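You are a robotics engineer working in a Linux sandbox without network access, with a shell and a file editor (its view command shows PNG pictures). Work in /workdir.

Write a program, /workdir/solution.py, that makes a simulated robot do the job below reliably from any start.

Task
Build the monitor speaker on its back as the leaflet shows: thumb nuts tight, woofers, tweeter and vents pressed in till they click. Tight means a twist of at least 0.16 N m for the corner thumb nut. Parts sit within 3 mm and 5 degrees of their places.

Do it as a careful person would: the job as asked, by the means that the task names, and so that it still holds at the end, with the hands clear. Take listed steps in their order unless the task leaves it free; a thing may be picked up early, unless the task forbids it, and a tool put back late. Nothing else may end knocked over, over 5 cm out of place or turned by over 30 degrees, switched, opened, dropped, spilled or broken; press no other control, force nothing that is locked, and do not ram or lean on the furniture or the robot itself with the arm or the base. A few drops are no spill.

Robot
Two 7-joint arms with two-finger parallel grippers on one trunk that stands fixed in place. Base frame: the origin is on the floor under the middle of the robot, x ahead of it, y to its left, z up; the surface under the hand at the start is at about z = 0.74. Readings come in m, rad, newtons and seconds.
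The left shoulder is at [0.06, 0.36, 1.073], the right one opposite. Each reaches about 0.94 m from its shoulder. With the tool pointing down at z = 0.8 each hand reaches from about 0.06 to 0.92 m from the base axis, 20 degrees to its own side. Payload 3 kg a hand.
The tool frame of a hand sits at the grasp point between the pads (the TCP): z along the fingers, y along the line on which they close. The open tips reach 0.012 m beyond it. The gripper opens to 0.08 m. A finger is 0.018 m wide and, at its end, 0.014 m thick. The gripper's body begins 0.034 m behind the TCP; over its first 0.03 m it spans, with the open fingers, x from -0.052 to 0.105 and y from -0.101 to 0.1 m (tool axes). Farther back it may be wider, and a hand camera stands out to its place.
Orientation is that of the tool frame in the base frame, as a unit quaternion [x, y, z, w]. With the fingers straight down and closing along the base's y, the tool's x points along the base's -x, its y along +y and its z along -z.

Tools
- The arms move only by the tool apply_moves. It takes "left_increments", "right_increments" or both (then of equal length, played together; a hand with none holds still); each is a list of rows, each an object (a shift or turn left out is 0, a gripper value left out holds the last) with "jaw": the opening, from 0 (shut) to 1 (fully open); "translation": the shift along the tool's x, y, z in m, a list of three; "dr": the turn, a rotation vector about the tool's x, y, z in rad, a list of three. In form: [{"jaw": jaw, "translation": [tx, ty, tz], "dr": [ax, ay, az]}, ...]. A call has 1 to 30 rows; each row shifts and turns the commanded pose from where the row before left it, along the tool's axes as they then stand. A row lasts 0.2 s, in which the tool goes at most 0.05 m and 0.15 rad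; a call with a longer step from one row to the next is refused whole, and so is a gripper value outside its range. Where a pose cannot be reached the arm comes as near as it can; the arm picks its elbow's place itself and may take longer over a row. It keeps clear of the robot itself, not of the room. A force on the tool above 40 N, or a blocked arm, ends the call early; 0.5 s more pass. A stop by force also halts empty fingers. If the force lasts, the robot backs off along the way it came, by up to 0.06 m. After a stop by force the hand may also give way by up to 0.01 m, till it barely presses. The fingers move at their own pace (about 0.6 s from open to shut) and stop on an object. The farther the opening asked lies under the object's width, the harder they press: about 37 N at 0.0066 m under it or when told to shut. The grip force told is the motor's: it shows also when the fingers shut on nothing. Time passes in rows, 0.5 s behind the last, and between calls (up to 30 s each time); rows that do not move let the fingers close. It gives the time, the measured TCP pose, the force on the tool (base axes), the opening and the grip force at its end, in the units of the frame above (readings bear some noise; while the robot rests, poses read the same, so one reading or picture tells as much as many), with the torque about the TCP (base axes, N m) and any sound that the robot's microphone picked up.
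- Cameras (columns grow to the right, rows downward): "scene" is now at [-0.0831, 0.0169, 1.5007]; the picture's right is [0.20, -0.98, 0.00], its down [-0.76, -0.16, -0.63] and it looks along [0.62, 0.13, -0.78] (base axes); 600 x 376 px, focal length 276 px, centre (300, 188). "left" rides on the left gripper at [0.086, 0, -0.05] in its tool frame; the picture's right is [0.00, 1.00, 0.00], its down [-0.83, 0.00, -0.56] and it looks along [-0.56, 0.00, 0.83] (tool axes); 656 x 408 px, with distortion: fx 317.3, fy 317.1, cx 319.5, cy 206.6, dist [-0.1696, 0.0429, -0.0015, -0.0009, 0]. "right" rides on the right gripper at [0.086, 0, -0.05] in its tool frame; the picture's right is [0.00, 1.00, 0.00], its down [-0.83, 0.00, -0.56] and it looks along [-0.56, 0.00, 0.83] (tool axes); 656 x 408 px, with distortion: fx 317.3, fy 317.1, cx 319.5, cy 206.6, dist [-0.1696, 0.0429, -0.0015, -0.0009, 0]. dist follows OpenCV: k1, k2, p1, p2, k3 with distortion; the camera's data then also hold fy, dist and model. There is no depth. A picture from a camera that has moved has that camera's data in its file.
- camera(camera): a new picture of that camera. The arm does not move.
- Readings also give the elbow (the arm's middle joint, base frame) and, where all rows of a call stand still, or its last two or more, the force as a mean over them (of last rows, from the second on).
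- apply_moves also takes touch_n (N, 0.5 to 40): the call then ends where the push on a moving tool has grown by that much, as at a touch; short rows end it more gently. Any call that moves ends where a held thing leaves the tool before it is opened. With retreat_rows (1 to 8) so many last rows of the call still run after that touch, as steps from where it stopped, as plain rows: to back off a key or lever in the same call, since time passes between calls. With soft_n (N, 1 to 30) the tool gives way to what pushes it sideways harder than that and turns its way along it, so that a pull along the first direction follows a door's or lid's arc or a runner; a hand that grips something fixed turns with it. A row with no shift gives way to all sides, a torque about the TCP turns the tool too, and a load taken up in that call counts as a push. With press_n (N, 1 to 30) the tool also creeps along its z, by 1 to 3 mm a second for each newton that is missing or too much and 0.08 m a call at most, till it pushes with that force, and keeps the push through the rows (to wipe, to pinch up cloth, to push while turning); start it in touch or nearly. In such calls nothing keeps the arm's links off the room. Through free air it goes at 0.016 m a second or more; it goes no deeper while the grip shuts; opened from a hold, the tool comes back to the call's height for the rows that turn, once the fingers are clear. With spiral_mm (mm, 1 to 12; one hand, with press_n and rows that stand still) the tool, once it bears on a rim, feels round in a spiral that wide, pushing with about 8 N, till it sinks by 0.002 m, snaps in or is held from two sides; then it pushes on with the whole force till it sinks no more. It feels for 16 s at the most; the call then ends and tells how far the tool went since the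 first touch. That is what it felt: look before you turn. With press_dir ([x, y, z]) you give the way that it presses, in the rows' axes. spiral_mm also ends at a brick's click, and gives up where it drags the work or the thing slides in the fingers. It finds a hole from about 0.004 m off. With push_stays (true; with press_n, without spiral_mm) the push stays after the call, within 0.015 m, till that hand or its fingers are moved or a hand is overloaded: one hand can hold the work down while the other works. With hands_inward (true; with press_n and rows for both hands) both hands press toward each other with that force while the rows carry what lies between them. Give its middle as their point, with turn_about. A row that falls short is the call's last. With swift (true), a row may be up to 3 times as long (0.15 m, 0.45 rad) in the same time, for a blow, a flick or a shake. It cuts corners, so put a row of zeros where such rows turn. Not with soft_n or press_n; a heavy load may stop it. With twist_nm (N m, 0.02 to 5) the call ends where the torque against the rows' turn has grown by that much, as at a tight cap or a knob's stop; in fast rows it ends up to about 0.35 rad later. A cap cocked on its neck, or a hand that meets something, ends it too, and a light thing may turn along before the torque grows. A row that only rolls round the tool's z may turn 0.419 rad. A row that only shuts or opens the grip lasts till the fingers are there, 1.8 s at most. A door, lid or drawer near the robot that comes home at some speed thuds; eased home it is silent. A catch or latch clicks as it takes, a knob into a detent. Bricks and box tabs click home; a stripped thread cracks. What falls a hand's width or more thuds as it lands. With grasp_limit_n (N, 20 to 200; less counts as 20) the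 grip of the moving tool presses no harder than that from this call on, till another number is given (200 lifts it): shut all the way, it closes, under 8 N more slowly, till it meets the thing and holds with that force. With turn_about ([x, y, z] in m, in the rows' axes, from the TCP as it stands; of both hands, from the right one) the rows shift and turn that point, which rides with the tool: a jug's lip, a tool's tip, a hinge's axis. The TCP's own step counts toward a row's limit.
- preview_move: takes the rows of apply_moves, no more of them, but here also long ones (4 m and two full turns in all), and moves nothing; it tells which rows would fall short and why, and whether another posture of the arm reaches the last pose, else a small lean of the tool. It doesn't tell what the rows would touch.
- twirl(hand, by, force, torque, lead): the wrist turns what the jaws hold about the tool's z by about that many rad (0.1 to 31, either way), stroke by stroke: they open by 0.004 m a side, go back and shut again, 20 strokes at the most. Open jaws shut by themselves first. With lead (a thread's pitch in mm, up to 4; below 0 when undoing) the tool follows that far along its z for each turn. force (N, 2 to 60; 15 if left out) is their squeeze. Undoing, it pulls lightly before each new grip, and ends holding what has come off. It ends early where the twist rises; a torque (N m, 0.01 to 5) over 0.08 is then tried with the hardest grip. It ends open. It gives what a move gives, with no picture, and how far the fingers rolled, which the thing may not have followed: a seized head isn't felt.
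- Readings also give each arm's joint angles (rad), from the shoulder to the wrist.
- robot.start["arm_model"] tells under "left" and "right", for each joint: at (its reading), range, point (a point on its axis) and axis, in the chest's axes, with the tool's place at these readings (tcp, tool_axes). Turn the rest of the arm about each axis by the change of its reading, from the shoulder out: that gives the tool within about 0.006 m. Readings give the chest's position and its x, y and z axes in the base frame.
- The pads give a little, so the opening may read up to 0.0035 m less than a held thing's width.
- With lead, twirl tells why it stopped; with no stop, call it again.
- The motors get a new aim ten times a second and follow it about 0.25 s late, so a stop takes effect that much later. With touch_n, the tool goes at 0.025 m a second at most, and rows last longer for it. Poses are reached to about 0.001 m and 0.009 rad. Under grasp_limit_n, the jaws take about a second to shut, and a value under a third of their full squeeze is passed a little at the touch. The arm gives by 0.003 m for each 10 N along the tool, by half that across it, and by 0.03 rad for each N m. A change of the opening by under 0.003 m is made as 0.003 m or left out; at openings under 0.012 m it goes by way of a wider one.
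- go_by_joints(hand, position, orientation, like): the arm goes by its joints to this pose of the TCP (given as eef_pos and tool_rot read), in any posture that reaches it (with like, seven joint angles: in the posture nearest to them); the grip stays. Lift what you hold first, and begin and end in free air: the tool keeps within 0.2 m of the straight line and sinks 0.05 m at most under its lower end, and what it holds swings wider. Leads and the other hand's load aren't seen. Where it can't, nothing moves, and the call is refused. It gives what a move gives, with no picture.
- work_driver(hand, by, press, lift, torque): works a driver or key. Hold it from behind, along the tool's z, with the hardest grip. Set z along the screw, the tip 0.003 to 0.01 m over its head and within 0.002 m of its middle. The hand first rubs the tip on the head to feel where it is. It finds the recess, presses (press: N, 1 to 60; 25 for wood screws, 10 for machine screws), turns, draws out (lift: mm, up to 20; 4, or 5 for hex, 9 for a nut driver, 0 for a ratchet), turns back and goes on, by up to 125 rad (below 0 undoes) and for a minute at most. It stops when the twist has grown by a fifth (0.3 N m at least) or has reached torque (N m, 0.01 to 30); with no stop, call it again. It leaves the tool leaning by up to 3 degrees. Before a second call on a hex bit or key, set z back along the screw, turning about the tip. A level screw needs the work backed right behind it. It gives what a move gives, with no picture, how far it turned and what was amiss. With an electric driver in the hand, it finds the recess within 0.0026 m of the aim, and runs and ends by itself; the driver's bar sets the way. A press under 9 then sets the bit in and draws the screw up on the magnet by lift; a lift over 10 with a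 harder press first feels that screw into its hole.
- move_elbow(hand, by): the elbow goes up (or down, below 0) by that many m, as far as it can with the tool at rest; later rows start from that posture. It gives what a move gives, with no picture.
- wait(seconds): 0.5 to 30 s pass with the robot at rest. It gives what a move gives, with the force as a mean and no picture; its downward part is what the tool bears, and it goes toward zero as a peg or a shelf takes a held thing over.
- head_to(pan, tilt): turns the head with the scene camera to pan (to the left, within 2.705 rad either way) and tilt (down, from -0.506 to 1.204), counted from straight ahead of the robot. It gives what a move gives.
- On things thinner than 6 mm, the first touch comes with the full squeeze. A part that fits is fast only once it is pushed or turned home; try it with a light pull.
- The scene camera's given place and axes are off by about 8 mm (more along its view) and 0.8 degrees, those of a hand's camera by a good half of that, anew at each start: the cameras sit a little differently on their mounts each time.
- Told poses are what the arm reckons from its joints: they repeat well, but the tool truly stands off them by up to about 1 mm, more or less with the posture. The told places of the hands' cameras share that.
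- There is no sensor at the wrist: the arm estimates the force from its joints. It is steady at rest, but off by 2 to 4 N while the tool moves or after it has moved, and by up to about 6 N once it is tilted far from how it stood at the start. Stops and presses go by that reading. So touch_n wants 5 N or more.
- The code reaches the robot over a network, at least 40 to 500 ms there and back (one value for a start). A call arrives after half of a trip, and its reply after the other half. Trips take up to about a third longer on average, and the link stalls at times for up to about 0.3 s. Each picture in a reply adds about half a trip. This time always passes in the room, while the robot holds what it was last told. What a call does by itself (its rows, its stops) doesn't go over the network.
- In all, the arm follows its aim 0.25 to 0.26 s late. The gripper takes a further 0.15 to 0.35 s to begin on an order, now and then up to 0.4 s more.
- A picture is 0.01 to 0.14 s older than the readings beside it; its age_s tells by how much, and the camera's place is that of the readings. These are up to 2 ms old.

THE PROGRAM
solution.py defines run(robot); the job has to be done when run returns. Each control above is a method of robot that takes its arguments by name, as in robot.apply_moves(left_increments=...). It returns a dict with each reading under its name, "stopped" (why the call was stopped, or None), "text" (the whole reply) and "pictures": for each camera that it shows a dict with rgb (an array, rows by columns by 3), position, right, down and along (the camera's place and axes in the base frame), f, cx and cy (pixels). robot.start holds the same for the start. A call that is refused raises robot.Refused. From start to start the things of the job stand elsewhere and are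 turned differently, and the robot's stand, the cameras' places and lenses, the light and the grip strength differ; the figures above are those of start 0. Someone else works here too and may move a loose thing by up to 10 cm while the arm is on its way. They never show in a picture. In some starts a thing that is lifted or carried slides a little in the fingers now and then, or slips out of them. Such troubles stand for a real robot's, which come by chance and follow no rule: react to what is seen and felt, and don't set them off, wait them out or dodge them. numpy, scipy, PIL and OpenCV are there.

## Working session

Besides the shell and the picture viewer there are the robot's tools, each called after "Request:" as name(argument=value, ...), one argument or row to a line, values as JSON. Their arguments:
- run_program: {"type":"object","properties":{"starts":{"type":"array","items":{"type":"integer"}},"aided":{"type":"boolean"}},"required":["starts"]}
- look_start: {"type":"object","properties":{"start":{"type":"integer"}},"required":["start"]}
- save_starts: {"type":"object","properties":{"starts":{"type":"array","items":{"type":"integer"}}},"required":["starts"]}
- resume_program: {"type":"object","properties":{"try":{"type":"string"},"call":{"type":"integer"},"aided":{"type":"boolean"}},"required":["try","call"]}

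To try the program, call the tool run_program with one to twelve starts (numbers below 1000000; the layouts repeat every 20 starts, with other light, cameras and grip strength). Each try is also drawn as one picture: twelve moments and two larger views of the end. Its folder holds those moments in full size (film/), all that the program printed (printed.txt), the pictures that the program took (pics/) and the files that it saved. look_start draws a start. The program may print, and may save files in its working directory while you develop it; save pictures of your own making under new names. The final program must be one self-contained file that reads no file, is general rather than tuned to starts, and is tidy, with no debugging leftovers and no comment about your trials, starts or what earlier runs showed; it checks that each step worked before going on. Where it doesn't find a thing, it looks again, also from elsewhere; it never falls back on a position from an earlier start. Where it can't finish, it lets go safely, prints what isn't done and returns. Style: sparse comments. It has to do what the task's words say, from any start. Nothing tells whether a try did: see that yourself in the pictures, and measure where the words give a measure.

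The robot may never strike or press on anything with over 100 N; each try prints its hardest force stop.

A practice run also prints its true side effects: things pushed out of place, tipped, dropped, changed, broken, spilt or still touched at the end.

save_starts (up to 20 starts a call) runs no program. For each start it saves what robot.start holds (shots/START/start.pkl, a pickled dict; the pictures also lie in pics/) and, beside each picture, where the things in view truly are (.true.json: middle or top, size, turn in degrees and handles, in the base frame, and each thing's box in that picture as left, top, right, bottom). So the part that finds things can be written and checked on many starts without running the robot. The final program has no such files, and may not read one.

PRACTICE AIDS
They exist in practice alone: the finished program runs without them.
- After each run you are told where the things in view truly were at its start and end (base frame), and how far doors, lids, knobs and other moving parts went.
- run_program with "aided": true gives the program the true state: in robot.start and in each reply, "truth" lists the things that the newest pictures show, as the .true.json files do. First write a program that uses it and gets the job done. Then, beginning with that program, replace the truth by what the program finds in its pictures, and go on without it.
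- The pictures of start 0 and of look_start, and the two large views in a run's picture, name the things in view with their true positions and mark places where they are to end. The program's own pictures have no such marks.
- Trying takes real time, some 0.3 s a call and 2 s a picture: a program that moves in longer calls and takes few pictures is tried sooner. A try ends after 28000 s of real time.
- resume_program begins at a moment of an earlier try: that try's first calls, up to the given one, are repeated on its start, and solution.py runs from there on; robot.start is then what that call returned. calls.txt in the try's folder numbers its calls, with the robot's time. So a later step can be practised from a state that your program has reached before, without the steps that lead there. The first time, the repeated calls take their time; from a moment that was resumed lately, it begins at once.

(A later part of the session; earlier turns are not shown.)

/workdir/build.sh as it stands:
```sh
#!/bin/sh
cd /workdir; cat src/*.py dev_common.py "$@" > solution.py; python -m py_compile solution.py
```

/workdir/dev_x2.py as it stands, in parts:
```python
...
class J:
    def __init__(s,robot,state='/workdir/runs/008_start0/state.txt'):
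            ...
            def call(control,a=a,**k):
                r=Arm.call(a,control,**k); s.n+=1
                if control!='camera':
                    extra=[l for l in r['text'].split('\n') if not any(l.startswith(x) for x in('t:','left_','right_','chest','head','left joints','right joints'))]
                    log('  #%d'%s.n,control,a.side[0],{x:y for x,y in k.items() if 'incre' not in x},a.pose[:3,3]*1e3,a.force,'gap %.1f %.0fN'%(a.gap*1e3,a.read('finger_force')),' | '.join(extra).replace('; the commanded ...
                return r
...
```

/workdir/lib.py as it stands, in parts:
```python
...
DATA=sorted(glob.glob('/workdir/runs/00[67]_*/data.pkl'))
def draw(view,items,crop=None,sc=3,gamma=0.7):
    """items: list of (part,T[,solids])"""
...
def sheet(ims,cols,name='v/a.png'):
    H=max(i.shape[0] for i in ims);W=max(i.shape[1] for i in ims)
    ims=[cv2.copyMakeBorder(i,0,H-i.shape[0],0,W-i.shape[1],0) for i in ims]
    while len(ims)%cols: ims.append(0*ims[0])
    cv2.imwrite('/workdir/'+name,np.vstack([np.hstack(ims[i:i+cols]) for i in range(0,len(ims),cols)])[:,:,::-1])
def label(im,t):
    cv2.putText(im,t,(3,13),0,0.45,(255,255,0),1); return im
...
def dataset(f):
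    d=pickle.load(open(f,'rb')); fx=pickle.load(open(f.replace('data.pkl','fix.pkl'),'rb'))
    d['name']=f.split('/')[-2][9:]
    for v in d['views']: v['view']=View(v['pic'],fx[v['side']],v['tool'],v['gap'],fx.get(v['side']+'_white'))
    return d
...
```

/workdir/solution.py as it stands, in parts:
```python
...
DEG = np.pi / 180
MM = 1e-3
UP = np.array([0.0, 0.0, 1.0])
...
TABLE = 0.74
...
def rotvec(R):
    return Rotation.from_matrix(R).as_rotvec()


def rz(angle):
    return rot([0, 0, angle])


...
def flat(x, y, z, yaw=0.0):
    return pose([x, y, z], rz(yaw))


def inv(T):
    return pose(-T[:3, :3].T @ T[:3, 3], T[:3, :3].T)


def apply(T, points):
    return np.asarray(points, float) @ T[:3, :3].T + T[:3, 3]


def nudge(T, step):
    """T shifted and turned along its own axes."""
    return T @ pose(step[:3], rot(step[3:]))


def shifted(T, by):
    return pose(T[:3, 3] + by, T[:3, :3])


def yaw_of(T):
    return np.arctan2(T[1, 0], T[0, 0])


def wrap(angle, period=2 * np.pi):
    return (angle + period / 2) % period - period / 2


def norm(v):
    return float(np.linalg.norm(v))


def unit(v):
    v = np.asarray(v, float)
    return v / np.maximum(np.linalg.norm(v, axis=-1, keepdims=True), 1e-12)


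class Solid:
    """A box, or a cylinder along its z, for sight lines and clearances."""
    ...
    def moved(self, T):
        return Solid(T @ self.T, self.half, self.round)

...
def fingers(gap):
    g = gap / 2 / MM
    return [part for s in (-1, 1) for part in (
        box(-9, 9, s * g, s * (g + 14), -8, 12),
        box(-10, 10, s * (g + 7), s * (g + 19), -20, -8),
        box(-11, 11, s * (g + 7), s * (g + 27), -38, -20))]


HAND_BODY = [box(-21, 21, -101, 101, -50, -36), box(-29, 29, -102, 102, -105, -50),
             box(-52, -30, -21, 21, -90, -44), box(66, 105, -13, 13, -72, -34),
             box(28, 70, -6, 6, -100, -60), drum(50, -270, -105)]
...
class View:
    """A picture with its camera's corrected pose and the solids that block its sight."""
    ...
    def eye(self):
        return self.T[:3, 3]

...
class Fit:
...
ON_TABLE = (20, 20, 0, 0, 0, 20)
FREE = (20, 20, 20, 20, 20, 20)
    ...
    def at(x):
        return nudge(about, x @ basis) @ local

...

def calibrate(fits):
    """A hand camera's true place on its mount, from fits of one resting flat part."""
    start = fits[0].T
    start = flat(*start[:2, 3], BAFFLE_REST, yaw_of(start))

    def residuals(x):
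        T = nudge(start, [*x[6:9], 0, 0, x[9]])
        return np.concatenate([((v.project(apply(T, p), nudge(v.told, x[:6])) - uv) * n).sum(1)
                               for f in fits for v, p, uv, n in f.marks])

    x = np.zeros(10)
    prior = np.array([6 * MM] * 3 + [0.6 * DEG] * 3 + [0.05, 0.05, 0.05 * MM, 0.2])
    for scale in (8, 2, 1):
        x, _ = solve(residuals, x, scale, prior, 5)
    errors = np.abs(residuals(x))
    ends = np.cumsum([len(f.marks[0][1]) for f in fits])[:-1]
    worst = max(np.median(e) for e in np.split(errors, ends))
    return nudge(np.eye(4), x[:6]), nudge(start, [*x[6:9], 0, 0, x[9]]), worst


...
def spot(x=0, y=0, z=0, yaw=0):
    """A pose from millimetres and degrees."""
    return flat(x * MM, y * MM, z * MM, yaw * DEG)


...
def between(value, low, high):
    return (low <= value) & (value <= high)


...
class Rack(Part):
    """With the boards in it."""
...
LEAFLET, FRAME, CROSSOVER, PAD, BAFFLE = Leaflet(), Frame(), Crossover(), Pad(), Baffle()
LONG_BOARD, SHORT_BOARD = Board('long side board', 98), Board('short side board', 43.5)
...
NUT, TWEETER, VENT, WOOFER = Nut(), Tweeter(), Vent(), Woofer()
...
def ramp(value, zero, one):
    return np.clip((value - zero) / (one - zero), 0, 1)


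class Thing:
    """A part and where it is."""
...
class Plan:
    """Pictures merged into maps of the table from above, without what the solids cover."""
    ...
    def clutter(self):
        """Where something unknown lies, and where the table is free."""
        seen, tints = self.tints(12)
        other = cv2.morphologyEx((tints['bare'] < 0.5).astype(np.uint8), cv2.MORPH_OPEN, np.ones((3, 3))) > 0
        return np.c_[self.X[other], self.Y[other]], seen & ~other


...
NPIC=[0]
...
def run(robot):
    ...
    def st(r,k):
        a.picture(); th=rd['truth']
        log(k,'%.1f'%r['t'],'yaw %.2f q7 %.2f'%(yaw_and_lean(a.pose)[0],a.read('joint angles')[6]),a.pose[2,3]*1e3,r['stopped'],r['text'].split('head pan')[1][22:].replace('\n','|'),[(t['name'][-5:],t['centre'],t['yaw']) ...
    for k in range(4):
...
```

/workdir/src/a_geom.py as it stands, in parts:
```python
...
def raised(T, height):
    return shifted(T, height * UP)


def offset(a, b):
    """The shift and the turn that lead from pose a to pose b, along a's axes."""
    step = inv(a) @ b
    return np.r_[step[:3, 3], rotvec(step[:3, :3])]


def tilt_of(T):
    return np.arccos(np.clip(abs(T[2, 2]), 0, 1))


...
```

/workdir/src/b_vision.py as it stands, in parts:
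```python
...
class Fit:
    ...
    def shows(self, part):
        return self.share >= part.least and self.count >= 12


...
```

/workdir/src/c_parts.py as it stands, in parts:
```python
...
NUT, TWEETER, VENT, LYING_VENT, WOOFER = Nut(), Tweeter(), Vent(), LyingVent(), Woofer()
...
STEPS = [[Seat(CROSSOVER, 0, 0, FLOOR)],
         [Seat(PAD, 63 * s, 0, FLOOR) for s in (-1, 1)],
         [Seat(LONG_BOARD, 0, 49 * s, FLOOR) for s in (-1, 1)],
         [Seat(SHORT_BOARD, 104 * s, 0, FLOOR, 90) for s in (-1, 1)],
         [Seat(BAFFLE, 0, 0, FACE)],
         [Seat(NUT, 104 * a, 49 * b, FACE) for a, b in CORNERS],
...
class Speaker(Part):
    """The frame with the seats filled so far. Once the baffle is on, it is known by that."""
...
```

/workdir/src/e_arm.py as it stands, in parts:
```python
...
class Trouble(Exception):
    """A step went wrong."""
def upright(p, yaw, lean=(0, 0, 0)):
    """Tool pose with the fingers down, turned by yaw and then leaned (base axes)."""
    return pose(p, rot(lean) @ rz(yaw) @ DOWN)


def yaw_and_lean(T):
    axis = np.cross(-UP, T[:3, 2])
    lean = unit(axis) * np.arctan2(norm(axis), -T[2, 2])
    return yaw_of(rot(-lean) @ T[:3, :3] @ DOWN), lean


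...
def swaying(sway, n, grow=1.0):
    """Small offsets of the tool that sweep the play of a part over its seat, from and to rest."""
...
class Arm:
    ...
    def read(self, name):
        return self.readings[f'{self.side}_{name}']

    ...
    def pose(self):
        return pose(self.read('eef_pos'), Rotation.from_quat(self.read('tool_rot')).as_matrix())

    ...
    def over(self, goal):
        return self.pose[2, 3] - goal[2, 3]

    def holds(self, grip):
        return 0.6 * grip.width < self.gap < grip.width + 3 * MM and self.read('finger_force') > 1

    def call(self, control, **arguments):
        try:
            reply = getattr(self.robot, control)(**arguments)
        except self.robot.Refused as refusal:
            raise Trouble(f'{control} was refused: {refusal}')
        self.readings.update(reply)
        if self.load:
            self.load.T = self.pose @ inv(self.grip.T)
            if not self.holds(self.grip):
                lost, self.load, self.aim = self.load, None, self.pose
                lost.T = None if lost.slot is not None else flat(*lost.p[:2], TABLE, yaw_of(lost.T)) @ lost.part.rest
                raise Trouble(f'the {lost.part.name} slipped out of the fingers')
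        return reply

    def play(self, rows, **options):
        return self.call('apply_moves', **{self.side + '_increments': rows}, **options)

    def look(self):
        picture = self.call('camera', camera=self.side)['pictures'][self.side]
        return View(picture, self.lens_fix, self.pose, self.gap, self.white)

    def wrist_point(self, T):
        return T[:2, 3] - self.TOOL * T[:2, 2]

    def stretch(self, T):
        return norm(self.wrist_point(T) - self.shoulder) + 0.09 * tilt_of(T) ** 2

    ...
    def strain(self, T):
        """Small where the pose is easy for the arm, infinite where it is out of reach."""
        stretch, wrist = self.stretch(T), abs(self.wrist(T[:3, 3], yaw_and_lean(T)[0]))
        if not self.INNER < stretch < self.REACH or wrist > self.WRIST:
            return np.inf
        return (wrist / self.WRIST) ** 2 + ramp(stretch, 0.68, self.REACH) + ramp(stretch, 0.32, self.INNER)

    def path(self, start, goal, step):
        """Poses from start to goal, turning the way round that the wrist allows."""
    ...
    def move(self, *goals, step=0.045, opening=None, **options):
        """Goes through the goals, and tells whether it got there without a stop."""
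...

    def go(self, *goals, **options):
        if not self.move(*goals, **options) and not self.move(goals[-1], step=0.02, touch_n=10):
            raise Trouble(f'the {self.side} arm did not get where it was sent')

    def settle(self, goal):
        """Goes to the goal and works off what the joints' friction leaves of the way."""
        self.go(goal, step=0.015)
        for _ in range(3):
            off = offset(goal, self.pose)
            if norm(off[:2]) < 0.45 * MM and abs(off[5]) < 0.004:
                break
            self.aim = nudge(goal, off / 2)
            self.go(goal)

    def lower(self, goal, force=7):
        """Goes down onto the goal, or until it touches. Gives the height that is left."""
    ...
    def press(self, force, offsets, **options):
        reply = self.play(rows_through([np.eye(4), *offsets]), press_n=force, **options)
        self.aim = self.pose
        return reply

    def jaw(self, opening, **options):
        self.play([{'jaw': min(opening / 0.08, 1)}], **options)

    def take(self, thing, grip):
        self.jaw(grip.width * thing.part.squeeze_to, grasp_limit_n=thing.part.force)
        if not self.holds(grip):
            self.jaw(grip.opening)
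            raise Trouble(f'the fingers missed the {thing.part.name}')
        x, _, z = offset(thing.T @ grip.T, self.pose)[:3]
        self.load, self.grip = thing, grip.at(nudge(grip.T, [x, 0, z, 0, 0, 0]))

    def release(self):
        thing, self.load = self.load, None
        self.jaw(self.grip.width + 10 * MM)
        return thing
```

```bash
cd /workdir && python - <<'E'
s=open('src/e_arm.py').read()
a=s.index('    def go(self'); b=s.index('    def settle')
s=s[:a]+'''    def go(self, goal, **options):
        """The force reading is rough while the arm moves, so one stop is not yet an obstacle."""
        if not self.move(goal, **options) and not self.move(goal, **{**options, 'touch_n': 9}):
            raise Trouble(f'the {self.side} arm did not get where it was sent')

    def rise(self, height):
        self.go(raised(self.aim, height), step=0.015)

'''+s[b:]
s=s.replace("        self.go(goal, step=0.015)\n        for _ in range(3):","        self.go(goal, touch_n=12)\n        for _ in range(3):")
s=s.replace("lost.T = None if lost.slot is not None else flat(","lost.T = flat(")
open('src/e_arm.py','w').write(s)
E
cat > src/f_bench.py <<'E'


# ---------------------------------------------------------------- the table and what lies on it

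SAFE = 0.93
SURVEY = ((0.43, 0.36, 1.03), (0.62, 0.36, 1.0), (0.62, 0.09, 1.0), (0.43, 0.09, 1.03))


def overlook(x, y, z):
    return upright([x, y, z], 0, [0, 15 * DEG, 0])


def nearest(points, solids):
    return min(solid.distance(points).min() for solid in solids) if len(points) else np.inf


class Bench:
    """Keeps track of the things on the table, and moves the hands safely among them."""

    def __init__(self, robot):
        readings = dict(robot.start)
        self.arms = [Arm(robot, readings, side) for side in ('left', 'right')]
        self.speaker = self.rack = self.leaflet = None
        self.loose, self.filled = [], []
        self.clutter = self.room = np.zeros((0, 3))

    def other(self, arm):
        return self.arms[arm is self.arms[0]]

    def things(self, *but):
        return [t for t in (self.speaker, self.rack, self.leaflet, *self.loose) if t and t not in but]

    def solids(self, *but):
        return [solid for thing in self.things(*but) for solid in thing.body]

    def points(self, *but):
        return np.vstack([apply(thing.T, thing.part.points) for thing in self.things(*but)])

    def racked(self):
        return [t for t in self.loose if t.slot is not None and all(t is not arm.load for arm in self.arms)]

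    # ---- moving

    def clearance(self, T, gap, points):
        """The least distance from the hand at T to those of the points that are not below its fingertips."""
        hand = [solid.moved(T) for solid in HAND_BODY + fingers(gap)]
        bottom = min(solid.T[2, 3] - np.abs(solid.T[2, :3]) @ solid.half for solid in hand)
        if bottom < TABLE + 1 * MM:
            return 0.0
        points = points[(points[:, 2] > bottom - 0.5 * MM) & (((points - T[:3, 3]) ** 2).sum(1) < 0.19 ** 2)]
        return min(nearest(points, hand), 0.05)

    def cost(self, arm, T, gap, points):
        strain = arm.strain(T)
        clear = self.clearance(T, gap, points) if strain < np.inf else 0
        if clear < 2.5 * MM:
            return np.inf
        return strain + 5 * ramp(clear, 25 * MM, 0) ** 2 + 4 * ramp(self.clearance(T, gap, self.clutter), 8 * MM, 0)

    def travel(self, arm, goal, opening=None, alone=True):
        """Goes up, across and gently down. Near the leaflet it draws back before it turns."""
        if alone:
            self.park(self.other(arm))
        route = [raised(T, max(0, SAFE - T[2, 3])) for T in (arm.aim, goal)]
        if self.leaflet:
            leaflet = apply(self.leaflet.T, LEAFLET.points)
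            reach = arm.load.part.radius + 0.03 if arm.load else 0
            for T in arm.path(*route, 0.045)[:-1]:
                if self.clearance(T, 0.08, leaflet) < 20 * MM or self.leaflet.solids[0].distance(T[:3, 3]) < reach:
                    back = self.leaflet.p[0] - max(0.07, reach - 0.04)
                    route[1:1] = [shifted(T, [min(0, back - T[0, 3]), 0, 0]) for T in route]
                    break
        for T in route:
            if norm(offset(arm.aim, T)) > 1 * MM:
                arm.go(T, opening=opening if T is route[-1] else None)
        if goal[2, 3] < SAFE or (opening and abs(arm.gap - opening) > 2 * MM):
            arm.go(goal, opening=opening, touch_n=12)

    def park(self, arm):
        if norm(offset(arm.aim, arm.home)) > 0.02:
            self.travel(arm, arm.home, alone=False)

    # ---- looking

    def look_round(self, shift=(0, 0)):
        views = []
        for arm in self.arms:
            for x, y, z in SURVEY:
                self.travel(arm, overlook(x + shift[0], arm.sign * y + shift[1], z), None if arm.load else 0.08)
                views.append((arm, arm.look()))
            if arm.white is None:
                arm.white = np.median([view.white for _, view in views[-len(SURVEY):]], 0)
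        return views

    def begin(self):
        """Finds the baffle, learns on it how the hand cameras sit, and then finds everything else."""
        for shift in ((0, 0), (-0.05, 0.04), (-0.08, -0.04)):
            views = self.look_round(shift)
            matches = Plan([view for _, view in views]).matches(BAFFLE, 1)
            if matches and all(self.calibrate(arm, matches[0][1]) for arm in self.arms[::-1]):
                return self.study(views)
        raise Trouble('the front baffle was not found')

    def calibrate(self, arm, T):
        middle, views = T[:2, 3], []
        azimuth = np.arctan2(*(middle - arm.shoulder)[::-1])
        for turn, z, back in ((45, 0.97, 0.03), (-25, 0.89, 0), (-95, 0.96, 0.03), (-165, 0.89, 0)):
            yaw = azimuth + arm.sign * turn * DEG
            goal = upright([*middle, z] - rz(yaw) @ [back, 0, 0], yaw)
            arm.go(goal) if views else self.travel(arm, goal)
            views.append(arm.look())
        for radius, turn in ((0.018, 4 * DEG), (0.004, 0)):
            fits = [f for f in (locate(view, BAFFLE, T, radius, turn, FREE) for view in views) if f.shows(BAFFLE)]
            if len(fits) < 3:
                return False
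            lens_fix, T, error = calibrate(fits)
            for view in views:
                view.T = view.told @ lens_fix
        if error < 0.5:
            arm.lens_fix = lens_fix
        return error < 0.5

    def study(self, views):
        """Finds afresh everything that is not in a hand."""
        for arm, view in views:
            view.T, view.white = view.told @ arm.lens_fix, arm.white
        views, racked = [view for _, view in views], self.racked()
        self.loose = [arm.load for arm in self.arms if arm.load]
        if not self.leaflet:
            self.leaflet = next((Thing(LEAFLET, T) for score, T in Plan(views).matches(LEAFLET, 1) if score > 0.6), None)
        for T in Plan(views, self.solids(self.speaker, self.rack)).find(Speaker(self.filled)):
            self.speaker = Thing(Speaker(self.filled), self.same_way(T, self.speaker))
        if not self.rack:
            racked = [Thing(part, None, slot) for part, slot in zip([LONG_BOARD] * 2 + [SHORT_BOARD] * 2, Rack.slots)]
        rack = Rack([(board.part, board.slot) for board in racked])
        for T in Plan(views, self.solids(self.rack)).find(rack):
            self.rack = Thing(rack, T)
        if self.rack:
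            self.loose += [Thing(board.part, self.rack.T @ board.slot, board.slot) for board in racked]
        for part in (BAFFLE, WOOFER, CROSSOVER, PAD, TWEETER, LYING_VENT, NUT):
            count = sum(seat.part.name == part.name and seat not in self.filled for step in STEPS for seat in step)
            count -= sum(thing.part.name == part.name for thing in self.loose)
            if count > 0:
                self.loose += [Thing(part, T) for T in Plan(views, self.solids()).find(part, count)]
        self.clutter, self.room = Plan(views, self.solids()).clutter()

    def survey(self):
        self.study(self.look_round(np.random.uniform([-0.07, -0.05], [0, 0.05])))

    @staticmethod
    def same_way(T, thing):
        """The frame looks the same from both ends: this keeps the end that was its front."""
        return T @ spot(yaw=180) if thing and T[:3, 0] @ thing.T[:3, 0] < 0 else T

    def sight(self, view, thing, solids=()):
        """Whether the view shows the thing about where it was; if so, its place is corrected."""
        inside = self.racked() if thing.slot is not None else []
        if inside:
            thing = self.rack
            thing.part = Rack([(board.part, board.slot) for board in inside])
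        T, freedom = thing.T, ON_TABLE
        if thing is self.speaker:
            T, freedom = shifted(T, (TABLE - T[2, 3]) * UP), (20, 20, 1, 0, 0, 20)
        round = len(thing.part.turns) == 1
        found = locate(view, thing.part, T, 6 * MM, 0 if round else 2.5 * DEG, (20, 20, 0, 0, 0, 0) if round else freedom,
                       [*self.solids(thing, *inside), *solids])
        if found.shows(thing.part):
            thing.T = found.T
            for board in inside:
                board.T = thing.T @ board.slot
        return found.shows(thing.part)

    def look_for(self, arm, thing):
        """Seeks a thing that is not where it was: first round that place, then over the whole table."""
        inside = self.racked() if thing.slot is not None else []
        thing, views = self.rack if inside else thing, []
        for side in (-0.06, 0.06):
            goal = overlook(np.clip(thing.p[0] - 0.03, 0.36, 0.62), np.clip(thing.p[1] + side, -0.5, 0.5), 1.0)
            if arm.strain(goal) < np.inf:
                self.travel(arm, goal)
                views.append(arm.look())
        half = [0.15 + thing.part.radius] * 2
        found = Plan(views, self.solids(thing, *inside), thing.p[:2], half).find(thing.part) if views else []
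        if not found:
            return self.survey()
        thing.T = self.same_way(found[0], thing) if thing is self.speaker else found[0]
        for board in inside:
            board.T = thing.T @ board.slot

    def measure_load(self, arm, view):
        load = arm.load
        for slide, pivot in ((4 * MM, 6 * DEG), (12 * MM, 30 * DEG)):
            found = locate_held(view, load.part, load.T, arm.pose, load.part.in_hand, slide, pivot)
            if found.share > 0.55 and found.count >= 10:
                load.T, arm.grip = found.T, arm.grip.at(inv(found.T) @ arm.pose)
                return
        raise Trouble(f'the {load.part.name} does not sit in the fingers as it should')

    # ---- taking and leaving

    def pick(self, arm, thing, grip):
        """Takes the thing, or else finds out where it has gone."""
        self.travel(arm, raised(thing.T @ grip.T, thing.part.hover * MM), grip.opening)
        if not self.sight(arm.look(), thing):
            self.look_for(arm, thing)
            return False
        goal = thing.T @ grip.T
        arm.settle(raised(goal, 20 * MM))
        if arm.lower(goal, 8) > 3 * MM:
            raise Trouble(f'the fingers met something on their way to the {thing.part.name}')
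        arm.take(thing, grip)
        arm.rise(30 * MM)
        return True

    def free_place(self, arm, thing, grip, suits=lambda T: True):
        """The nearest free place on the table where this hand can set the thing down."""
        part, points = thing.part, self.points(thing)
        spots = self.room[(self.room[:, 2] > part.radius + 0.012) & between(self.room[:, 0], 0.3, 0.7), :2]
        for xy in sorted(spots, key=lambda xy: norm(xy - thing.p[:2])):
            poses = [flat(*xy, TABLE, yaw * DEG) @ part.rest for yaw in range(0, 360, 30)]
            if np.hypot(*(points[:, :2] - xy).T).min() < part.radius + 0.03:
                continue
            for T in sorted(poses, key=lambda T: arm.strain(T @ grip.T)):
                if self.cost(arm, T @ grip.T, grip.opening, points) < 4 and suits(T):
                    return T

    def set_down(self, arm, T):
        goal = T @ arm.grip.T
        self.travel(arm, raised(goal, 30 * MM))
        arm.settle(raised(goal, 22 * MM))
        arm.lower(raised(goal, -1.5 * MM))
        arm.release().T = T
        arm.rise(40 * MM)
E
cat > src/g_job.py <<'E'


# ---------------------------------------------------------------- the job

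class Job(Bench):
    def build(self):
        self.begin()
        for _ in range(3):
            if not (self.speaker and self.rack):
                self.survey()
        if not (self.speaker and self.rack):
            raise Trouble('the frame or the rack of boards was not found')
        for step in STEPS:
            for seat in sorted(step, key=lambda seat: -self.arms[0].stretch(self.place(seat))):
                self.fill(seat)

    def place(self, seat, yaw=0):
        return self.speaker.T @ seat.T @ spot(yaw=yaw)

    def fill(self, seat):
        for attempts_left in range(5, -1, -1):
            try:
                self.free_hands()
                arm = self.fetch(seat)
                thing = arm.load
                self.mount(arm, seat)
                break
            except Trouble as trouble:
                print(f'{seat.part.name}: {trouble}')
                if not attempts_left:
                    raise
        self.loose.remove(thing)
        self.filled.append(seat)
        self.speaker.part = Speaker(self.filled)

    def free_hands(self):
        for arm in self.arms:
            if arm.load:
                thing = arm.load
                T = self.free_place(arm, thing, arm.grip) if thing.slot is None else self.rack.T @ thing.slot
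                if T is None:
                    raise Trouble(f'there is no room to put the {thing.part.name} down')
                self.set_down(arm, T)

    # ---- getting a part into the right hand

    def best_turn(self, arm, seat, grip, *but):
        """The cost and the yaw of the best of the ways in which the part may go into its seat."""
        points = self.points(*but)
        return min((self.cost(arm, self.place(seat, yaw) @ grip.T, grip.width + 10 * MM, points), yaw)
                   for yaw in seat.part.symmetry)

    def ways(self, thing, seat, at_seat):
        """Cost, hand and grip of each way to take the thing such that it can go into the seat."""
        lying, points = thing.part is LYING_VENT, self.points(thing)
        for arm in self.arms:
            for grip in thing.part.grips[:1] if lying else thing.part.grips:
                key = self.other(arm) if lying else arm, seat.part.grips[0] if isinstance(seat.part, Round) else grip
                if key not in at_seat:
                    at_seat[key] = self.best_turn(key[0], seat, key[1], thing)[0]
                if at_seat[key] < np.inf:
                    cost = at_seat[key] + self.cost(arm, thing.T @ grip.T, grip.opening, points)
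                    if cost < np.inf:
                        yield cost, arm, thing, grip

    def fetch(self, seat):
        """Gives the hand that then holds a part for the seat."""
        for _ in range(6):
            things, at_seat = [thing for thing in self.loose if thing.part.name == seat.part.name], {}
            ways = [way for thing in things for way in self.ways(thing, seat, at_seat)]
            if not things:
                self.survey()
            elif not ways:
                self.relay(things[0], seat, at_seat)
            else:
                _, arm, thing, grip = min(ways, key=lambda way: way[0])
                if self.pick(arm, thing, grip):
                    return self.hand_over(arm) if thing.part is LYING_VENT else arm
        raise Trouble('it was not found')

    def relay(self, thing, seat, at_seat):
        """Moves a thing that no hand can take to its seat to a place from which one can."""
        def suits(T):
            before, thing.T = thing.T, T
            costs = [way[0] for way in self.ways(thing, seat, at_seat)]
            thing.T = before
            return bool(costs) and min(costs) < min(at_seat.values()) + 3

        points = self.points(thing)
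        grips = [(abs(lean) / 10, grip.at(nudge(grip.T, [0, 0, 0, 0, lean * DEG, 0])))
                 for grip in thing.part.grips for lean in (0, -15, 15, -27, 27, -38, 38)]
        picks = sorted(((extra + self.cost(arm, thing.T @ grip.T, grip.opening, points), arm, grip)
                        for arm in self.arms for extra, grip in grips), key=lambda pick: pick[0])
        for cost, arm, grip in picks[:3] if thing.slot is None else []:
            T = self.free_place(arm, thing, grip, suits) if cost < np.inf else None
            if T is not None:
                if self.pick(arm, thing, grip):
                    self.set_down(arm, T)
                return
        raise Trouble('it is out of reach')

    def hand_over(self, giver):
        """Passes a vent, held by its tube, to the other hand, which takes it by its flange."""
        taker, vent, grip = self.other(giver), giver.load, VENT.grips[0]
        self.travel(giver, upright([0.45, 0, 0.96], -giver.sign * 90 * DEG, [-giver.sign * 42 * DEG, 0, 0]))

        def target():
            z = -vent.T[:3, 2]
            y = unit(np.cross(z, giver.pose[:3, 2]))
            return pose(apply(vent.T, grip.T[:3, 3]), np.c_[np.cross(y, z), y, z])

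        self.travel(taker, nudge(target(), [0, 0, -0.07, 0, 0, 0]), grip.opening, alone=False)
        taker.go(nudge(target(), [0, 0, -0.025, 0, 0, 0]), touch_n=10)
        found = locate_held(taker.look(), VENT, vent.T, giver.pose, (4, 2, 4, 2, 8, 2), 8 * MM, 15 * DEG, giver.hand)
        if found.shows(VENT):
            vent.T = found.T
        goal, T = target(), vent.T
        taker.go(goal, touch_n=8)
        taker.take(vent, grip.at(inv(T) @ goal))
        giver.release()
        vent.part = VENT
        giver.go(nudge(giver.aim, [0, 0, -0.05, 0, 0, 0]), step=0.02)
        self.park(giver)
        return taker

    # ---- putting a part into its seat

    def mount(self, arm, seat):
        part, thing = seat.part, arm.load
        yaw = self.approach(arm, seat)
        if isinstance(part, Board):
            self.slot_in(arm, seat, yaw)
        elif part is PAD:
            goal = self.aim_at(arm, seat, yaw, 14 * MM)
            arm.lower(raised(goal, -1 * MM))
        elif part is NUT:
            self.feel_in(arm, seat, yaw, NUT.start * MM)
            self.tighten(arm, thing)
        elif isinstance(part, Round):
            self.feel_in(arm, seat, yaw, (part.rim + 13.5) * MM - arm.grip.T[2, 3])
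        else:
            self.feel_in(arm, seat, yaw, -1 * MM)
        if arm.load:
            arm.release()
        thing.T, thing.slot = self.place(seat, yaw), None
        arm.rise((60 if part.radius > 0.03 else 30) * MM)
        self.inspect(arm, thing, seat)
        if isinstance(part, Round) and part is not NUT:
            self.press_home(arm, thing, seat)

    def approach(self, arm, seat):
        """Brings the load high over its seat, and gives the yaw with which it is to go in."""
        for _ in range(3):
            cost, yaw = self.best_turn(arm, seat, arm.grip, arm.load)
            if cost == np.inf:
                raise Trouble('its seat is out of reach')
            goal = self.place(seat, yaw) @ arm.grip.T
            self.travel(arm, raised(goal, max(SAFE - goal[2, 3], 0.14 if seat.part is BAFFLE else 0)))
            view = arm.look()
            if not isinstance(seat.part, Board):
                self.measure_load(arm, view)
            if self.sight(view, self.speaker):
                return yaw
            self.look_for(arm, self.speaker)
        raise Trouble('the frame was not found')

    def aim_at(self, arm, seat, yaw, height):
        """Looks again from just over the seat, and sets the load that high over it."""
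        arm.go(raised(self.place(seat, yaw) @ arm.grip.T, height + (50 if seat.part is BAFFLE else 8) * MM), touch_n=12)
        view = arm.look()
        self.measure_load(arm, view)
        if not self.sight(view, self.speaker):
            raise Trouble('the frame is not where it was')
        goal = self.place(seat, yaw) @ arm.grip.T
        arm.settle(raised(goal, height))
        return goal

    def sway_down(self, arm, part, goal, grow):
        """Lowers the load a little past its seat's rim, swaying it. Tells whether it went in."""
        offsets = swaying(part.sway, 24, grow)
        heights = np.linspace(part.rim + 1.5, part.rim - 4.5, len(offsets)) * MM
        if arm.move(*[raised(goal, z) @ off for z, off in zip(heights, offsets)], touch_n=7):
            return True
        for more in (1.2, 2):
            if arm.over(goal) > (part.rim - 2.8) * MM:
                arm.press(6, swaying(part.sway, 18, grow * more))
        return arm.over(goal) < (part.rim - 2.8) * MM

    def feel_in(self, arm, seat, yaw, depth):
        """Sets the load in until it is only depth over its seat."""
        part = seat.part
        for grow in (1, 1.3, 1.7):
            goal = self.aim_at(arm, seat, yaw, (part.rim + 4) * MM)
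            if self.sway_down(arm, part, goal, grow):
                for _ in range(3):
                    if arm.lower(raised(arm.aim, depth - arm.aim[2, 3] + goal[2, 3])) < 2.5 * MM:
                        return
                    arm.press(6, swaying(part.sway, 12))
                    if arm.over(goal) < depth + 2.5 * MM:
                        return
            arm.rise((part.rim + 10) * MM - arm.over(goal))
        raise Trouble('it did not go in')

    def watch_from(self, arm, T):
        """A pose from which the other hand sees the face of a board that this one holds over T."""
        watcher, points, best = self.other(arm), self.points(arm.load), (np.inf, None)
        limb = np.linspace(arm.shoulder, arm.wrist_point(arm.pose), 20)
        for turn in [side + a for side in (90, 270) for a in range(-60, 61, 10)]:
            yaw = yaw_of(T) + turn * DEG
            for distance in (0.2, 0.24):
                goal = upright([*T[:2, 3], 0.97] - rz(yaw) @ [distance, 0, 0], yaw, rz(yaw) @ [0, -25 * DEG, 0])
                own = np.linspace(watcher.shoulder, watcher.wrist_point(goal), 20)
                apart = np.linalg.norm(own[:, None] - limb, axis=-1).min()
                cost = watcher.strain(goal) / 2 + (wrap(turn - 90, 180) / 30) ** 2 + 20 * distance \
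                    + 3 * ramp(apart, 0.28, 0.18)
                if cost < best[0] and apart > 0.18 and self.clearance(goal, 0.08, points) > 30 * MM:
                    best = cost, goal
        if best[1] is None:
            raise Trouble('the other hand cannot see the board')
        return best[1]

    def watch(self, arm, T):
        """Measures by the other hand's camera how the board sits. Gives its lower corners' heights over T."""
        view, board = self.other(arm).look(), arm.load
        frame = Thing(self.speaker.part, self.speaker.T)
        found = locate(view, frame.part, frame.T, 5 * MM, 0, (5, 5, 1, 0, 0, 1), self.solids(self.speaker) + arm.hand)
        if not found.shows(frame.part):
            raise Trouble('the frame is not where it was')
        frame.T = found.T
        tool = frame.T @ inv(self.speaker.T) @ arm.pose
        for slide, pivot in ((5 * MM, 4 * DEG), (15 * MM, 20 * DEG)):
            found = locate_held(view, board.part, tool @ inv(arm.grip.T), tool, board.part.in_hand, slide, pivot,
                                arm.hand + frame.solids)
            if found.share > 0.5 and found.count >= 30:
                arm.grip = arm.grip.at(inv(found.T) @ tool)
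                board.T = arm.pose @ inv(arm.grip.T)
                return apply(board.T, [[s * board.part.radius, 0, 0] for s in (-1, 1)])[:, 2] - T[2, 3]
        raise Trouble('the board does not sit in the fingers as it should')

    def slot_in(self, arm, seat, yaw):
        part = seat.part
        self.travel(self.other(arm), self.watch_from(arm, self.place(seat)), 0.08, alone=False)
        for grow in (1, 1, 1.4, 1.4, 1.8):
            self.watch(arm, self.place(seat))
            arm.settle(raised(self.place(seat, yaw) @ arm.grip.T, (part.rim + 8) * MM))
            self.sight(arm.look(), self.speaker)
            self.watch(arm, self.place(seat))
            goal = self.place(seat, yaw) @ arm.grip.T
            arm.settle(raised(goal, (part.rim + 4) * MM))
            self.sway_down(arm, part, goal, grow)
            if self.watch(arm, self.place(seat)).max() < (part.rim - 2) * MM:
                goal = self.place(seat, yaw) @ arm.grip.T
                arm.go(raised(goal, arm.over(goal) - 1 * MM), touch_n=12)
                for _ in range(3):
                    if arm.lower(raised(goal, -2 * MM), 8) < 4 * MM:
                        return
                    arm.press(6, swaying(part.sway, 12, 0.7))
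            arm.rise((part.rim + 12) * MM - arm.over(goal))
        raise Trouble('it did not go into its slots')

    def tighten(self, arm, nut):
        """Runs the nut down in strokes that keep clear of the leaflet, and ends with the hardest grip."""
        points, p, yaw = self.points(nut), arm.pose[:3, 3], yaw_and_lean(arm.pose)[0]

        def room(way):
            for a in np.arange(1, 19) * 10 * DEG:
                T = upright(p - NUT.start * MM * UP, yaw + way * a)
                if arm.strain(T) == np.inf or self.clearance(T, 34 * MM, points) < 10 * MM:
                    return a - 10 * DEG
            return np.pi

        back, on = room(1), room(-1)
        stroke = min(back + on, 3.0)
        first, rolled = yaw + stroke * back / max(back + on, 1e-6), 0
        if stroke < 0.5:
            raise Trouble('there is no room to turn it')
        arm.release()

        def go_back():
            arm.aim = arm.pose
            arm.go(upright([*p[:2], arm.pose[2, 3]], first))

        while rolled < 56:
            go_back()
            reply = arm.call('twirl', hand=arm.side, by=stroke, force=20, torque=0.17, lead=NUT.pitch)
            rolled += stroke
            if reply['stopped'] and rolled > 25:
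                break
        for _ in range(2):
            go_back()
            arm.jaw(0, grasp_limit_n=200)
            arm.play([{'dr': [0, 0, 0.08]}] * int(min(stroke, 1.2) / 0.08))
            arm.jaw(32 * MM)
        arm.aim = arm.pose
        arm.go(upright(arm.pose[:3, 3], yaw))

    def inspect(self, arm, thing, seat):
        """Checks by a picture that a part which was let go sits in its seat."""
        view, part = arm.look(), thing.part
        if part is not BAFFLE:
            self.sight(view, self.speaker)
        T = self.place(seat)
        found = locate(view, part, pose(T[:3, 3], thing.T[:3, :3]), 3 * MM, 0,
                       (3, 3, 3, 3, 3, 0 if isinstance(part, Round) else 3), self.speaker.solids)
        off = offset(thing.T, found.T)
        print('inspect', part.name, (off / np.repeat([MM, DEG], 3)).round(1), round(found.share, 2), found.count)

    def press_home(self, arm, thing, seat):
        part, T = thing.part, self.place(seat)
        yaw = yaw_and_lean(arm.aim)[0]
        goal = upright(T[:3, 3] + (part.top + 12) * MM * UP, yaw)
        arm.go(raised(goal, 12 * MM), opening=part.apart * MM, touch_n=12)
        arm.settle(raised(goal, 8 * MM))
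        arm.lower(goal)
        for force in (14, 26, 34):
            if 'snap' in arm.press(force, [np.eye(4)] * 8)['text']:
                break
        else:
            print('no click', arm.over(goal))
        arm.rise(30 * MM)

    def finish(self):
        try:
            self.free_hands()
        except Trouble as trouble:
            print(f'could not put down what was held: {trouble}')
        for arm in self.arms:
            self.park(arm)


def run(robot):
    job = Job(robot)
    try:
        job.build()
    except Trouble as trouble:
        print(f'stopped: {trouble}')
    job.finish()
    missing = [seat.part.name for step in STEPS for seat in step if seat not in job.filled]
    print('not fitted: ' + ', '.join(missing) if missing else 'the speaker is built')
E
cat > dev_common.py <<'E'


import pickle,os,time,traceback,builtins
np.set_printoptions(precision=2,suppress=True,linewidth=170)
LOG=open('log.txt','w'); NPIC=[0]; NCALL=[0]; JOB=[None]; QUIET=[0]
def log(*a): builtins.print(*a,file=LOG,flush=True)
def print(*a):
    log('PRINT',*a)
    if a[0]!='inspect': builtins.print(*a)
def pstr(T): return '%s %s'%((T[:3,3]*1e3).round(1),(rotvec(T[:3,:3])/DEG).round(1))
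def pid(p): return ('speaker',[ALLSEATS.index(s) for s in p.filled]) if isinstance(p,Speaker) else ('rack',[(b.T,b.half) for b in p.solids]) if isinstance(p,Rack) else [k for k,v in globals().items() if v is p and k.isupper()][0]
ALLSEATS=[s for st in STEPS for s in st]
def keep(view,item=None):
    os.makedirs('dbg',exist_ok=True)
    if not hasattr(view,'n'):
        NPIC[0]+=1; view.n=NPIC[0]; view.items=[]
    if item: view.items.append((pid(item[0]),item[1],[(b.T,b.half,b.round) for b in item[2]]))
    pickle.dump(dict(pic=view.pic,fix=inv(view.told)@view.T,tool=view.tool,gap=view.gap,white=view.white,items=view.items[-3:],side=view.side),open('dbg/%03d.pkl'%view.n,'wb'))
    return view.n
_call=Arm.call
def call(a,control,**k):
    NCALL[0]+=1
    try: r=_call(a,control,**k)
    except Trouble as t: log('  #%d'%NCALL[0],control,'TROUBLE',t,a.pose[:3,3]*1e3,a.readings['text'].split('head pan')[-1][22:].replace('\n','|')); raise
    if control=='camera': a.lastpic=r['pictures'][a.side]
    else:
        extra=r['text'].split('head pan')[-1].split('\n',1)[1:]; extra=extra[0].replace('\n',' | ') if extra else ''
        extra=extra.replace('; the commanded pose now lies on the row\'s line, as far along as the tool got','').replace('the force on the tool changed by as much as was asked','TOUCH')
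        n=len(k.get(a.side+'_increments',()))
        log('  #%d %.0fs'%(NCALL[0],r['t']),a.side[0],control if not n else 'x%d'%n,' '.join('%s=%.3g'%(x[:5],y) for x,y in k.items() if isinstance(y,(int,float))),(a.pose[:3,3]*1e3).round(1),'%.1f'%(yaw_and_lean(a.pose)[0]/DEG),a.force.round(0),'g%.1f %.0fN'%(a.gap*1e3,a.read('finger_force')),extra)
    return r
Arm.call=call
_look=Arm.look
def look(a):
    v=_look(a); v.pic=a.lastpic; v.gap=a.gap; v.side=a.side; keep(v); return v
Arm.look=look
_locate,_held=locate,locate_held
def locate(view,part,T,radius=0.008,turn=0.0,freedom=ON_TABLE,solids=()):
    f=_locate(view,part,T,radius,turn,freedom,solids)
    if not QUIET[0]: log(' loc',keep(view,(part,f.T,solids)),part.name,(f.T[:3,3]-T[:3,3])*1e3,rotvec(f.T[:3,:3]@T[:3,:3].T)/DEG,'%.2f n%d'%(f.share,f.count))
    return f
def locate_held(view,part,T,tool,freedom,slide,pivot,solids=()):
    f=_held(view,part,T,tool,freedom,slide,pivot,solids)
    log(' held',keep(view,(part,f.T,solids)),part.name,pstr(inv(tool)@f.T@inv(T)@tool),'%.2f n%d'%(f.share,f.count)); return f
_find=Plan.find
def find(s,part,count=1):
    QUIET[0]=1; r=_find(s,part,count); QUIET[0]=0
    log(' find',part.name,count,[(T[:2,3].round(3).tolist(),round(yaw_of(T)/DEG)) for T in r]); return r
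Plan.find=find
def save_state(j):
    def th(t): return t and (pid(t.part),t.T,t.slot)
    os.makedirs('state',exist_ok=True)
    pickle.dump(dict(arms=[(a.lens_fix,a.white,a.aim) for a in j.arms],speaker=j.speaker.T,rack=j.rack.T,leaflet=j.leaflet and j.leaflet.T,loose=[th(t) for t in j.loose],filled=[ALLSEATS.index(s) for s in j.filled],clutter=j.clutter,room=j.room),open('state/%d.pkl'%NCALL[0],'wb'))
def traced(cls,name):
    f=getattr(cls,name)
    def g(s,*a,**k):
        if name=='fill': save_state(s); log('======',NCALL[0],a[0].part.name,a[0].T[:2,3]*1e3)
        else: log('--',name,*[x.side if isinstance(x,Arm) else x.part.name if isinstance(x,Thing) else '' for x in a])
        r=f(s,*a,**k)
        if name in('watch','sway_down','calibrate'): log('   ->',r*1e3 if name=='watch' else r,pstr(inv(s.speaker.T)@a[0].load.T) if name!='calibrate' else pstr(a[0].lens_fix))
        return r
    setattr(cls,name,g)
for n in 'fill pick relay hand_over approach aim_at sway_down watch tighten inspect press_home look_for survey set_down calibrate'.split(): traced(Job,n)
RESUME=None
_begin=Job.begin
def begin(j):
    if not RESUME: return _begin(j)
    d=pickle.load(open('/workdir/runs/%s/state/%d.pkl'%RESUME,'rb')); NCALL[0]=RESUME[1]
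    for a,x in zip(j.arms,d['arms']): a.lens_fix,a.white,a.aim=x
    j.filled=[ALLSEATS[i] for i in d['filled']]; j.speaker=Thing(Speaker(j.filled),d['speaker']); j.rack=Thing(Rack([]),d['rack'])
    j.leaflet=None if d['leaflet'] is None else Thing(LEAFLET,d['leaflet']); j.loose=[Thing(globals()[p],T,s) for p,T,s in d['loose']]; j.clutter,j.room=d['clutter'],d['room']
    f=Job.fill; Job.fill=lambda s,seat: None if seat in s.filled else f(s,seat)
Job.begin=begin
_run=run
def run(robot):
    t=time.time()
    try: _run(robot)
    except Exception: log(traceback.format_exc()); builtins.print(traceback.format_exc()[-600:])
    log('real %.0f'%(time.time()-t))
E
cat > dbg.py <<'E'
from lib import *
ALLSEATS=[s for st in STEPS for s in st]
def unpid(p):
    if isinstance(p,str): return globals()[p]
    if p[0]=='speaker': return Speaker([ALLSEATS[i] for i in p[1]])
    r=Rack([]); r.solids=[Solid(*b) for b in p[1]]; return r
def rundir(run): return glob.glob('/workdir/runs/%s*'%run)[0]
def load(run,n):
    d=pickle.load(open(rundir(run)+'/dbg/%03d.pkl'%int(n),'rb'))
    v=View(d['pic'],d['fix'],d['tool'],d['gap'],d['white']); v.name='%s %s'%(run,n); v.items=[(unpid(i[0]),i[1],[Solid(*b) for b in i[2]]) for i in d['items']]; v.extra=d; return v
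if __name__=='__main__':
    # dbg.py run cols scale [run/]n[r][:crop] ...
    ims=[]
    if os.path.exists('v/a.png'): os.remove('v/a.png')
    for a in sys.argv[4:]:
        n,*c=a.split(':'); crop=None; run=sys.argv[1]
        if '/' in n: run,n=n.split('/')
        v=load(run,n.rstrip('r'))
        if c: crop=eval(c[0])
        ims.append(label(draw(v,[] if n.endswith('r') else v.items,crop,float(sys.argv[3])),v.name))
    sheet(ims,int(sys.argv[2]))
E
./build.sh && python -m pyflakes solution.py 2>/dev/null | head
cat > t_j1.py <<'E'
# offline: study + planning on the datasets
from lib import *
import time
class FakeRobot:
    start=pickle.load(open('shots/0/start.pkl','rb'))
for k in map(int,sys.argv[1:]):
    d=dataset(DATA[k]); j=Job(FakeRobot); t0=time.time(); V=[]
    for v in d['views']:
        if v['tag']=='survey':
            a=j.arms[v['side']=='right']; a.lens_fix=inv(v['view'].told)@v['view'].T; a.white=v['view'].white; V.append((a,v['view']))
    j.study(V); out=['%s n%d %.0fs'%(d['name'],len(j.loose),time.time()-t0)]
    for step in STEPS:
        for seat in sorted(step, key=lambda seat: -j.arms[0].stretch(j.place(seat))):
            things=[t for t in j.loose if t.part.name==seat.part.name]; at={}
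            W=[w for t in things for w in j.ways(t,seat,at)]
            if W: c,a,t,g=min(W,key=lambda w:w[0]); s='%s%s%.1f'%(seat.part.name.split()[-1][:3],a.side[0].upper(),c)
            else:
                t=things[0]; rec=[]; j.pick=lambda a,t,g:(rec.append((a,g)),True)[1]; j.set_down=lambda a,T:rec.append(T)
                try: j.relay(t,seat,at); s='RELAY(%s %s lean%.0f %s->%s)'%(seat.part.name,rec[0][0].side,tilt_of(t.T@rec[0][1].T)/DEG,t.p[:2].round(2),rec[1][:2,3].round(2))
                except Trouble as e: s='FAIL(%s %s)'%(seat.part.name,e)
            if W and isinstance(seat.part,Board):
                G=j.place(seat,j.best_turn(a,seat,g,t)[1])@g.T; a.readings[a.side+'_eef_pos']=G[:3,3]; a.load=t
                try: s+='w%.0f'%wrap((yaw_and_lean(j.watch_from(a,j.place(seat)))[0]-yaw_of(j.place(seat)))/DEG-90,180)
                except Trouble: s+='NOWATCH'
                a.load=None
            out.append(s); j.loose.remove(t); j.filled.append(seat); j.speaker.part=Speaker(j.filled)
    print(*out,'%.0fs'%(time.time()-t0))
E
(python t_j1.py 0 1 2 3 4 5 > /tmp/a.txt 2>&1 & python t_j1.py 6 7 8 9 10 11 > /tmp/b.txt 2>&1; wait; cat /tmp/a.txt /tmp/b.txt)
```

```text
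22 n17 15s boaL0.0 padL4.0 RELAY(damping pad left lean38 [0.6  0.22]->[0.66 0.28]) boaL3.7w30 boaL2.2w20 boaL0.9w0 boaL0.8w0 bafL0.6 nutR1.0 nutR1.0 nutR1.2 nutR1.2 FAIL(tweeter it is out of reach) FAIL(bass vent it is out of reach) FAIL(bass vent it is out of reach) FAIL(woofer it is out of reach) FAIL(woofer it is out of reach) 56s
23 n17 17s boaL0.3 padR3.2 padR6.5 boaL4.2w0 boaL2.4w0 FAIL(short side board it is out of reach) boaL0.5w30 bafR0.4 nutR1.8 nutL2.0 nutL1.3 nutR1.4 FAIL(tweeter it is out of reach) FAIL(bass vent it is out of reach) FAIL(bass vent it is out of reach) FAIL(woofer it is out of reach) FAIL(woofer it is out of reach) 74s
27 n17 17s boaR0.3 padR5.0 padL5.1 boaL4.5w10 boaL2.6w-0 boaR1.7w0 boaL0.8w-10 bafR0.5 nutR1.8 nutR1.1 nutR2.3 nutR2.6 FAIL(tweeter it is out of reach) FAIL(bass vent it is out of reach) FAIL(bass vent it is out of reach) FAIL(woofer it is out of reach) FAIL(woofer it is out of reach) 67s
24 n17 16s boaL0.6 padL3.3 padL5.8 boaL4.0w-0 boaL2.4w-0 FAIL(short side board it is out of reach) boaL0.5w30 bafL0.3 nutR1.8 nutL2.6 nutR1.0 nutR1.0 FAIL(tweeter it is out of reach) FAIL(bass vent it is out of reach) FAIL(bass vent it is out of reach) FAIL(woofer it is out of reach) FAIL(woofer it is out of reach) 61s
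25 n17 17s boaL0.2 padL3.2 FAIL(damping pad it is out of reach) boaL3.8w40 boaL2.3w30 boaL0.8w0 boaL0.7w-10 bafL0.4 nutL1.4 nutL1.7 nutR2.1 RELAY(thumb nut left lean15 [0.77 0.02]->[ 0.58 -0.04]) FAIL(tweeter it is out of reach) FAIL(bass vent it is out of reach) FAIL(bass vent it is out of reach) FAIL(woofer it is out of reach) FAIL(woofer it is out of reach) 51s
28 n17 16s boaL1.8 padL4.8 padL4.6 boaL4.1w0 boaL2.5w0 boaL2.2w30 boaL0.6w20 bafL0.3 nutL1.1 nutL1.0 nutR1.0 nutR1.2 FAIL(tweeter it is out of reach) FAIL(bass vent it is out of reach) FAIL(bass vent it is out of reach) FAIL(woofer it is out of reach) FAIL(woofer it is out of reach) 72s
29 n17 16s boaR0.2 padL3.0 padL3.1 boaL3.8w30 boaL2.8w30 boaL1.0w0 boaL0.9w0 bafL0.5 nutR1.1 nutR1.0 nutL1.2 RELAY(thumb nut right lean15 [ 0.67 -0.09]->[ 0.64 -0.12]) FAIL(tweeter it is out of reach) FAIL(bass vent it is out of reach) FAIL(bass vent it is out of reach) FAIL(woofer it is out of reach) FAIL(woofer it is out of reach) 69s
30 n17 17s boaL0.4 padL2.6 padL2.8 boaL4.1w-10 boaL2.6w-10 boaL0.6w30 boaL0.6w20 bafL0.2 nutL1.4 nutL1.2 nutR1.0 nutR1.3 FAIL(tweeter it is out of reach) FAIL(bass vent it is out of reach) FAIL(bass vent it is out of reach) FAIL(woofer it is out of reach) FAIL(woofer it is out of reach) 61s
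33 n17 17s boaL0.2 padL3.1 RELAY(damping pad left lean0 [0.69 0.25]->[ 0.48 -0.08]) boaL3.7w30 boaL2.3w30 boaL0.8w0 boaL0.8w0 bafL0.5 nutL1.0 nutR1.0 FAIL(thumb nut it is out of reach) nutR1.5 FAIL(tweeter it is out of reach) FAIL(bass vent it is out of reach) FAIL(bass vent it is out of reach) FAIL(woofer it is out of reach) FAIL(woofer it is out of reach) 62s
34 n17 16s boaR1.7 padL2.8 padL5.1 boaL3.9w0 boaL3.7w0 boaL2.3w50 boaL0.7w-20 bafL0.4 nutL1.0 nutL1.1 nutR1.0 nutL1.5 FAIL(tweeter it is out of reach) FAIL(bass vent it is out of reach) FAIL(bass vent it is out of reach) FAIL(woofer it is out of reach) FAIL(woofer it is out of reach) 88s
36 n17 16s boaR0.2 padL2.7 padL3.5 boaL4.0w0 boaL2.5w0 boaL0.8w20 boaL0.6w-10 bafR0.4 nutR1.2 nutL1.4 nutR1.2 nutL4.2 FAIL(tweeter it is out of reach) FAIL(bass vent it is out of reach) FAIL(bass vent it is out of reach) FAIL(woofer it is out of reach) FAIL(woofer it is out of reach) 71s
39 n17 17s boaL0.8 padL2.9 padL2.8 boaL3.8w30 boaL2.6w30 boaL0.9w0 boaL0.8w0 bafL0.5 nutR1.3 nutR1.0 nutL3.5 nutR1.8 FAIL(tweeter it is out of reach) FAIL(bass vent it is out of reach) FAIL(bass vent it is out of reach) FAIL(woofer it is out of reach) FAIL(woofer it is out of reach) 51s
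```

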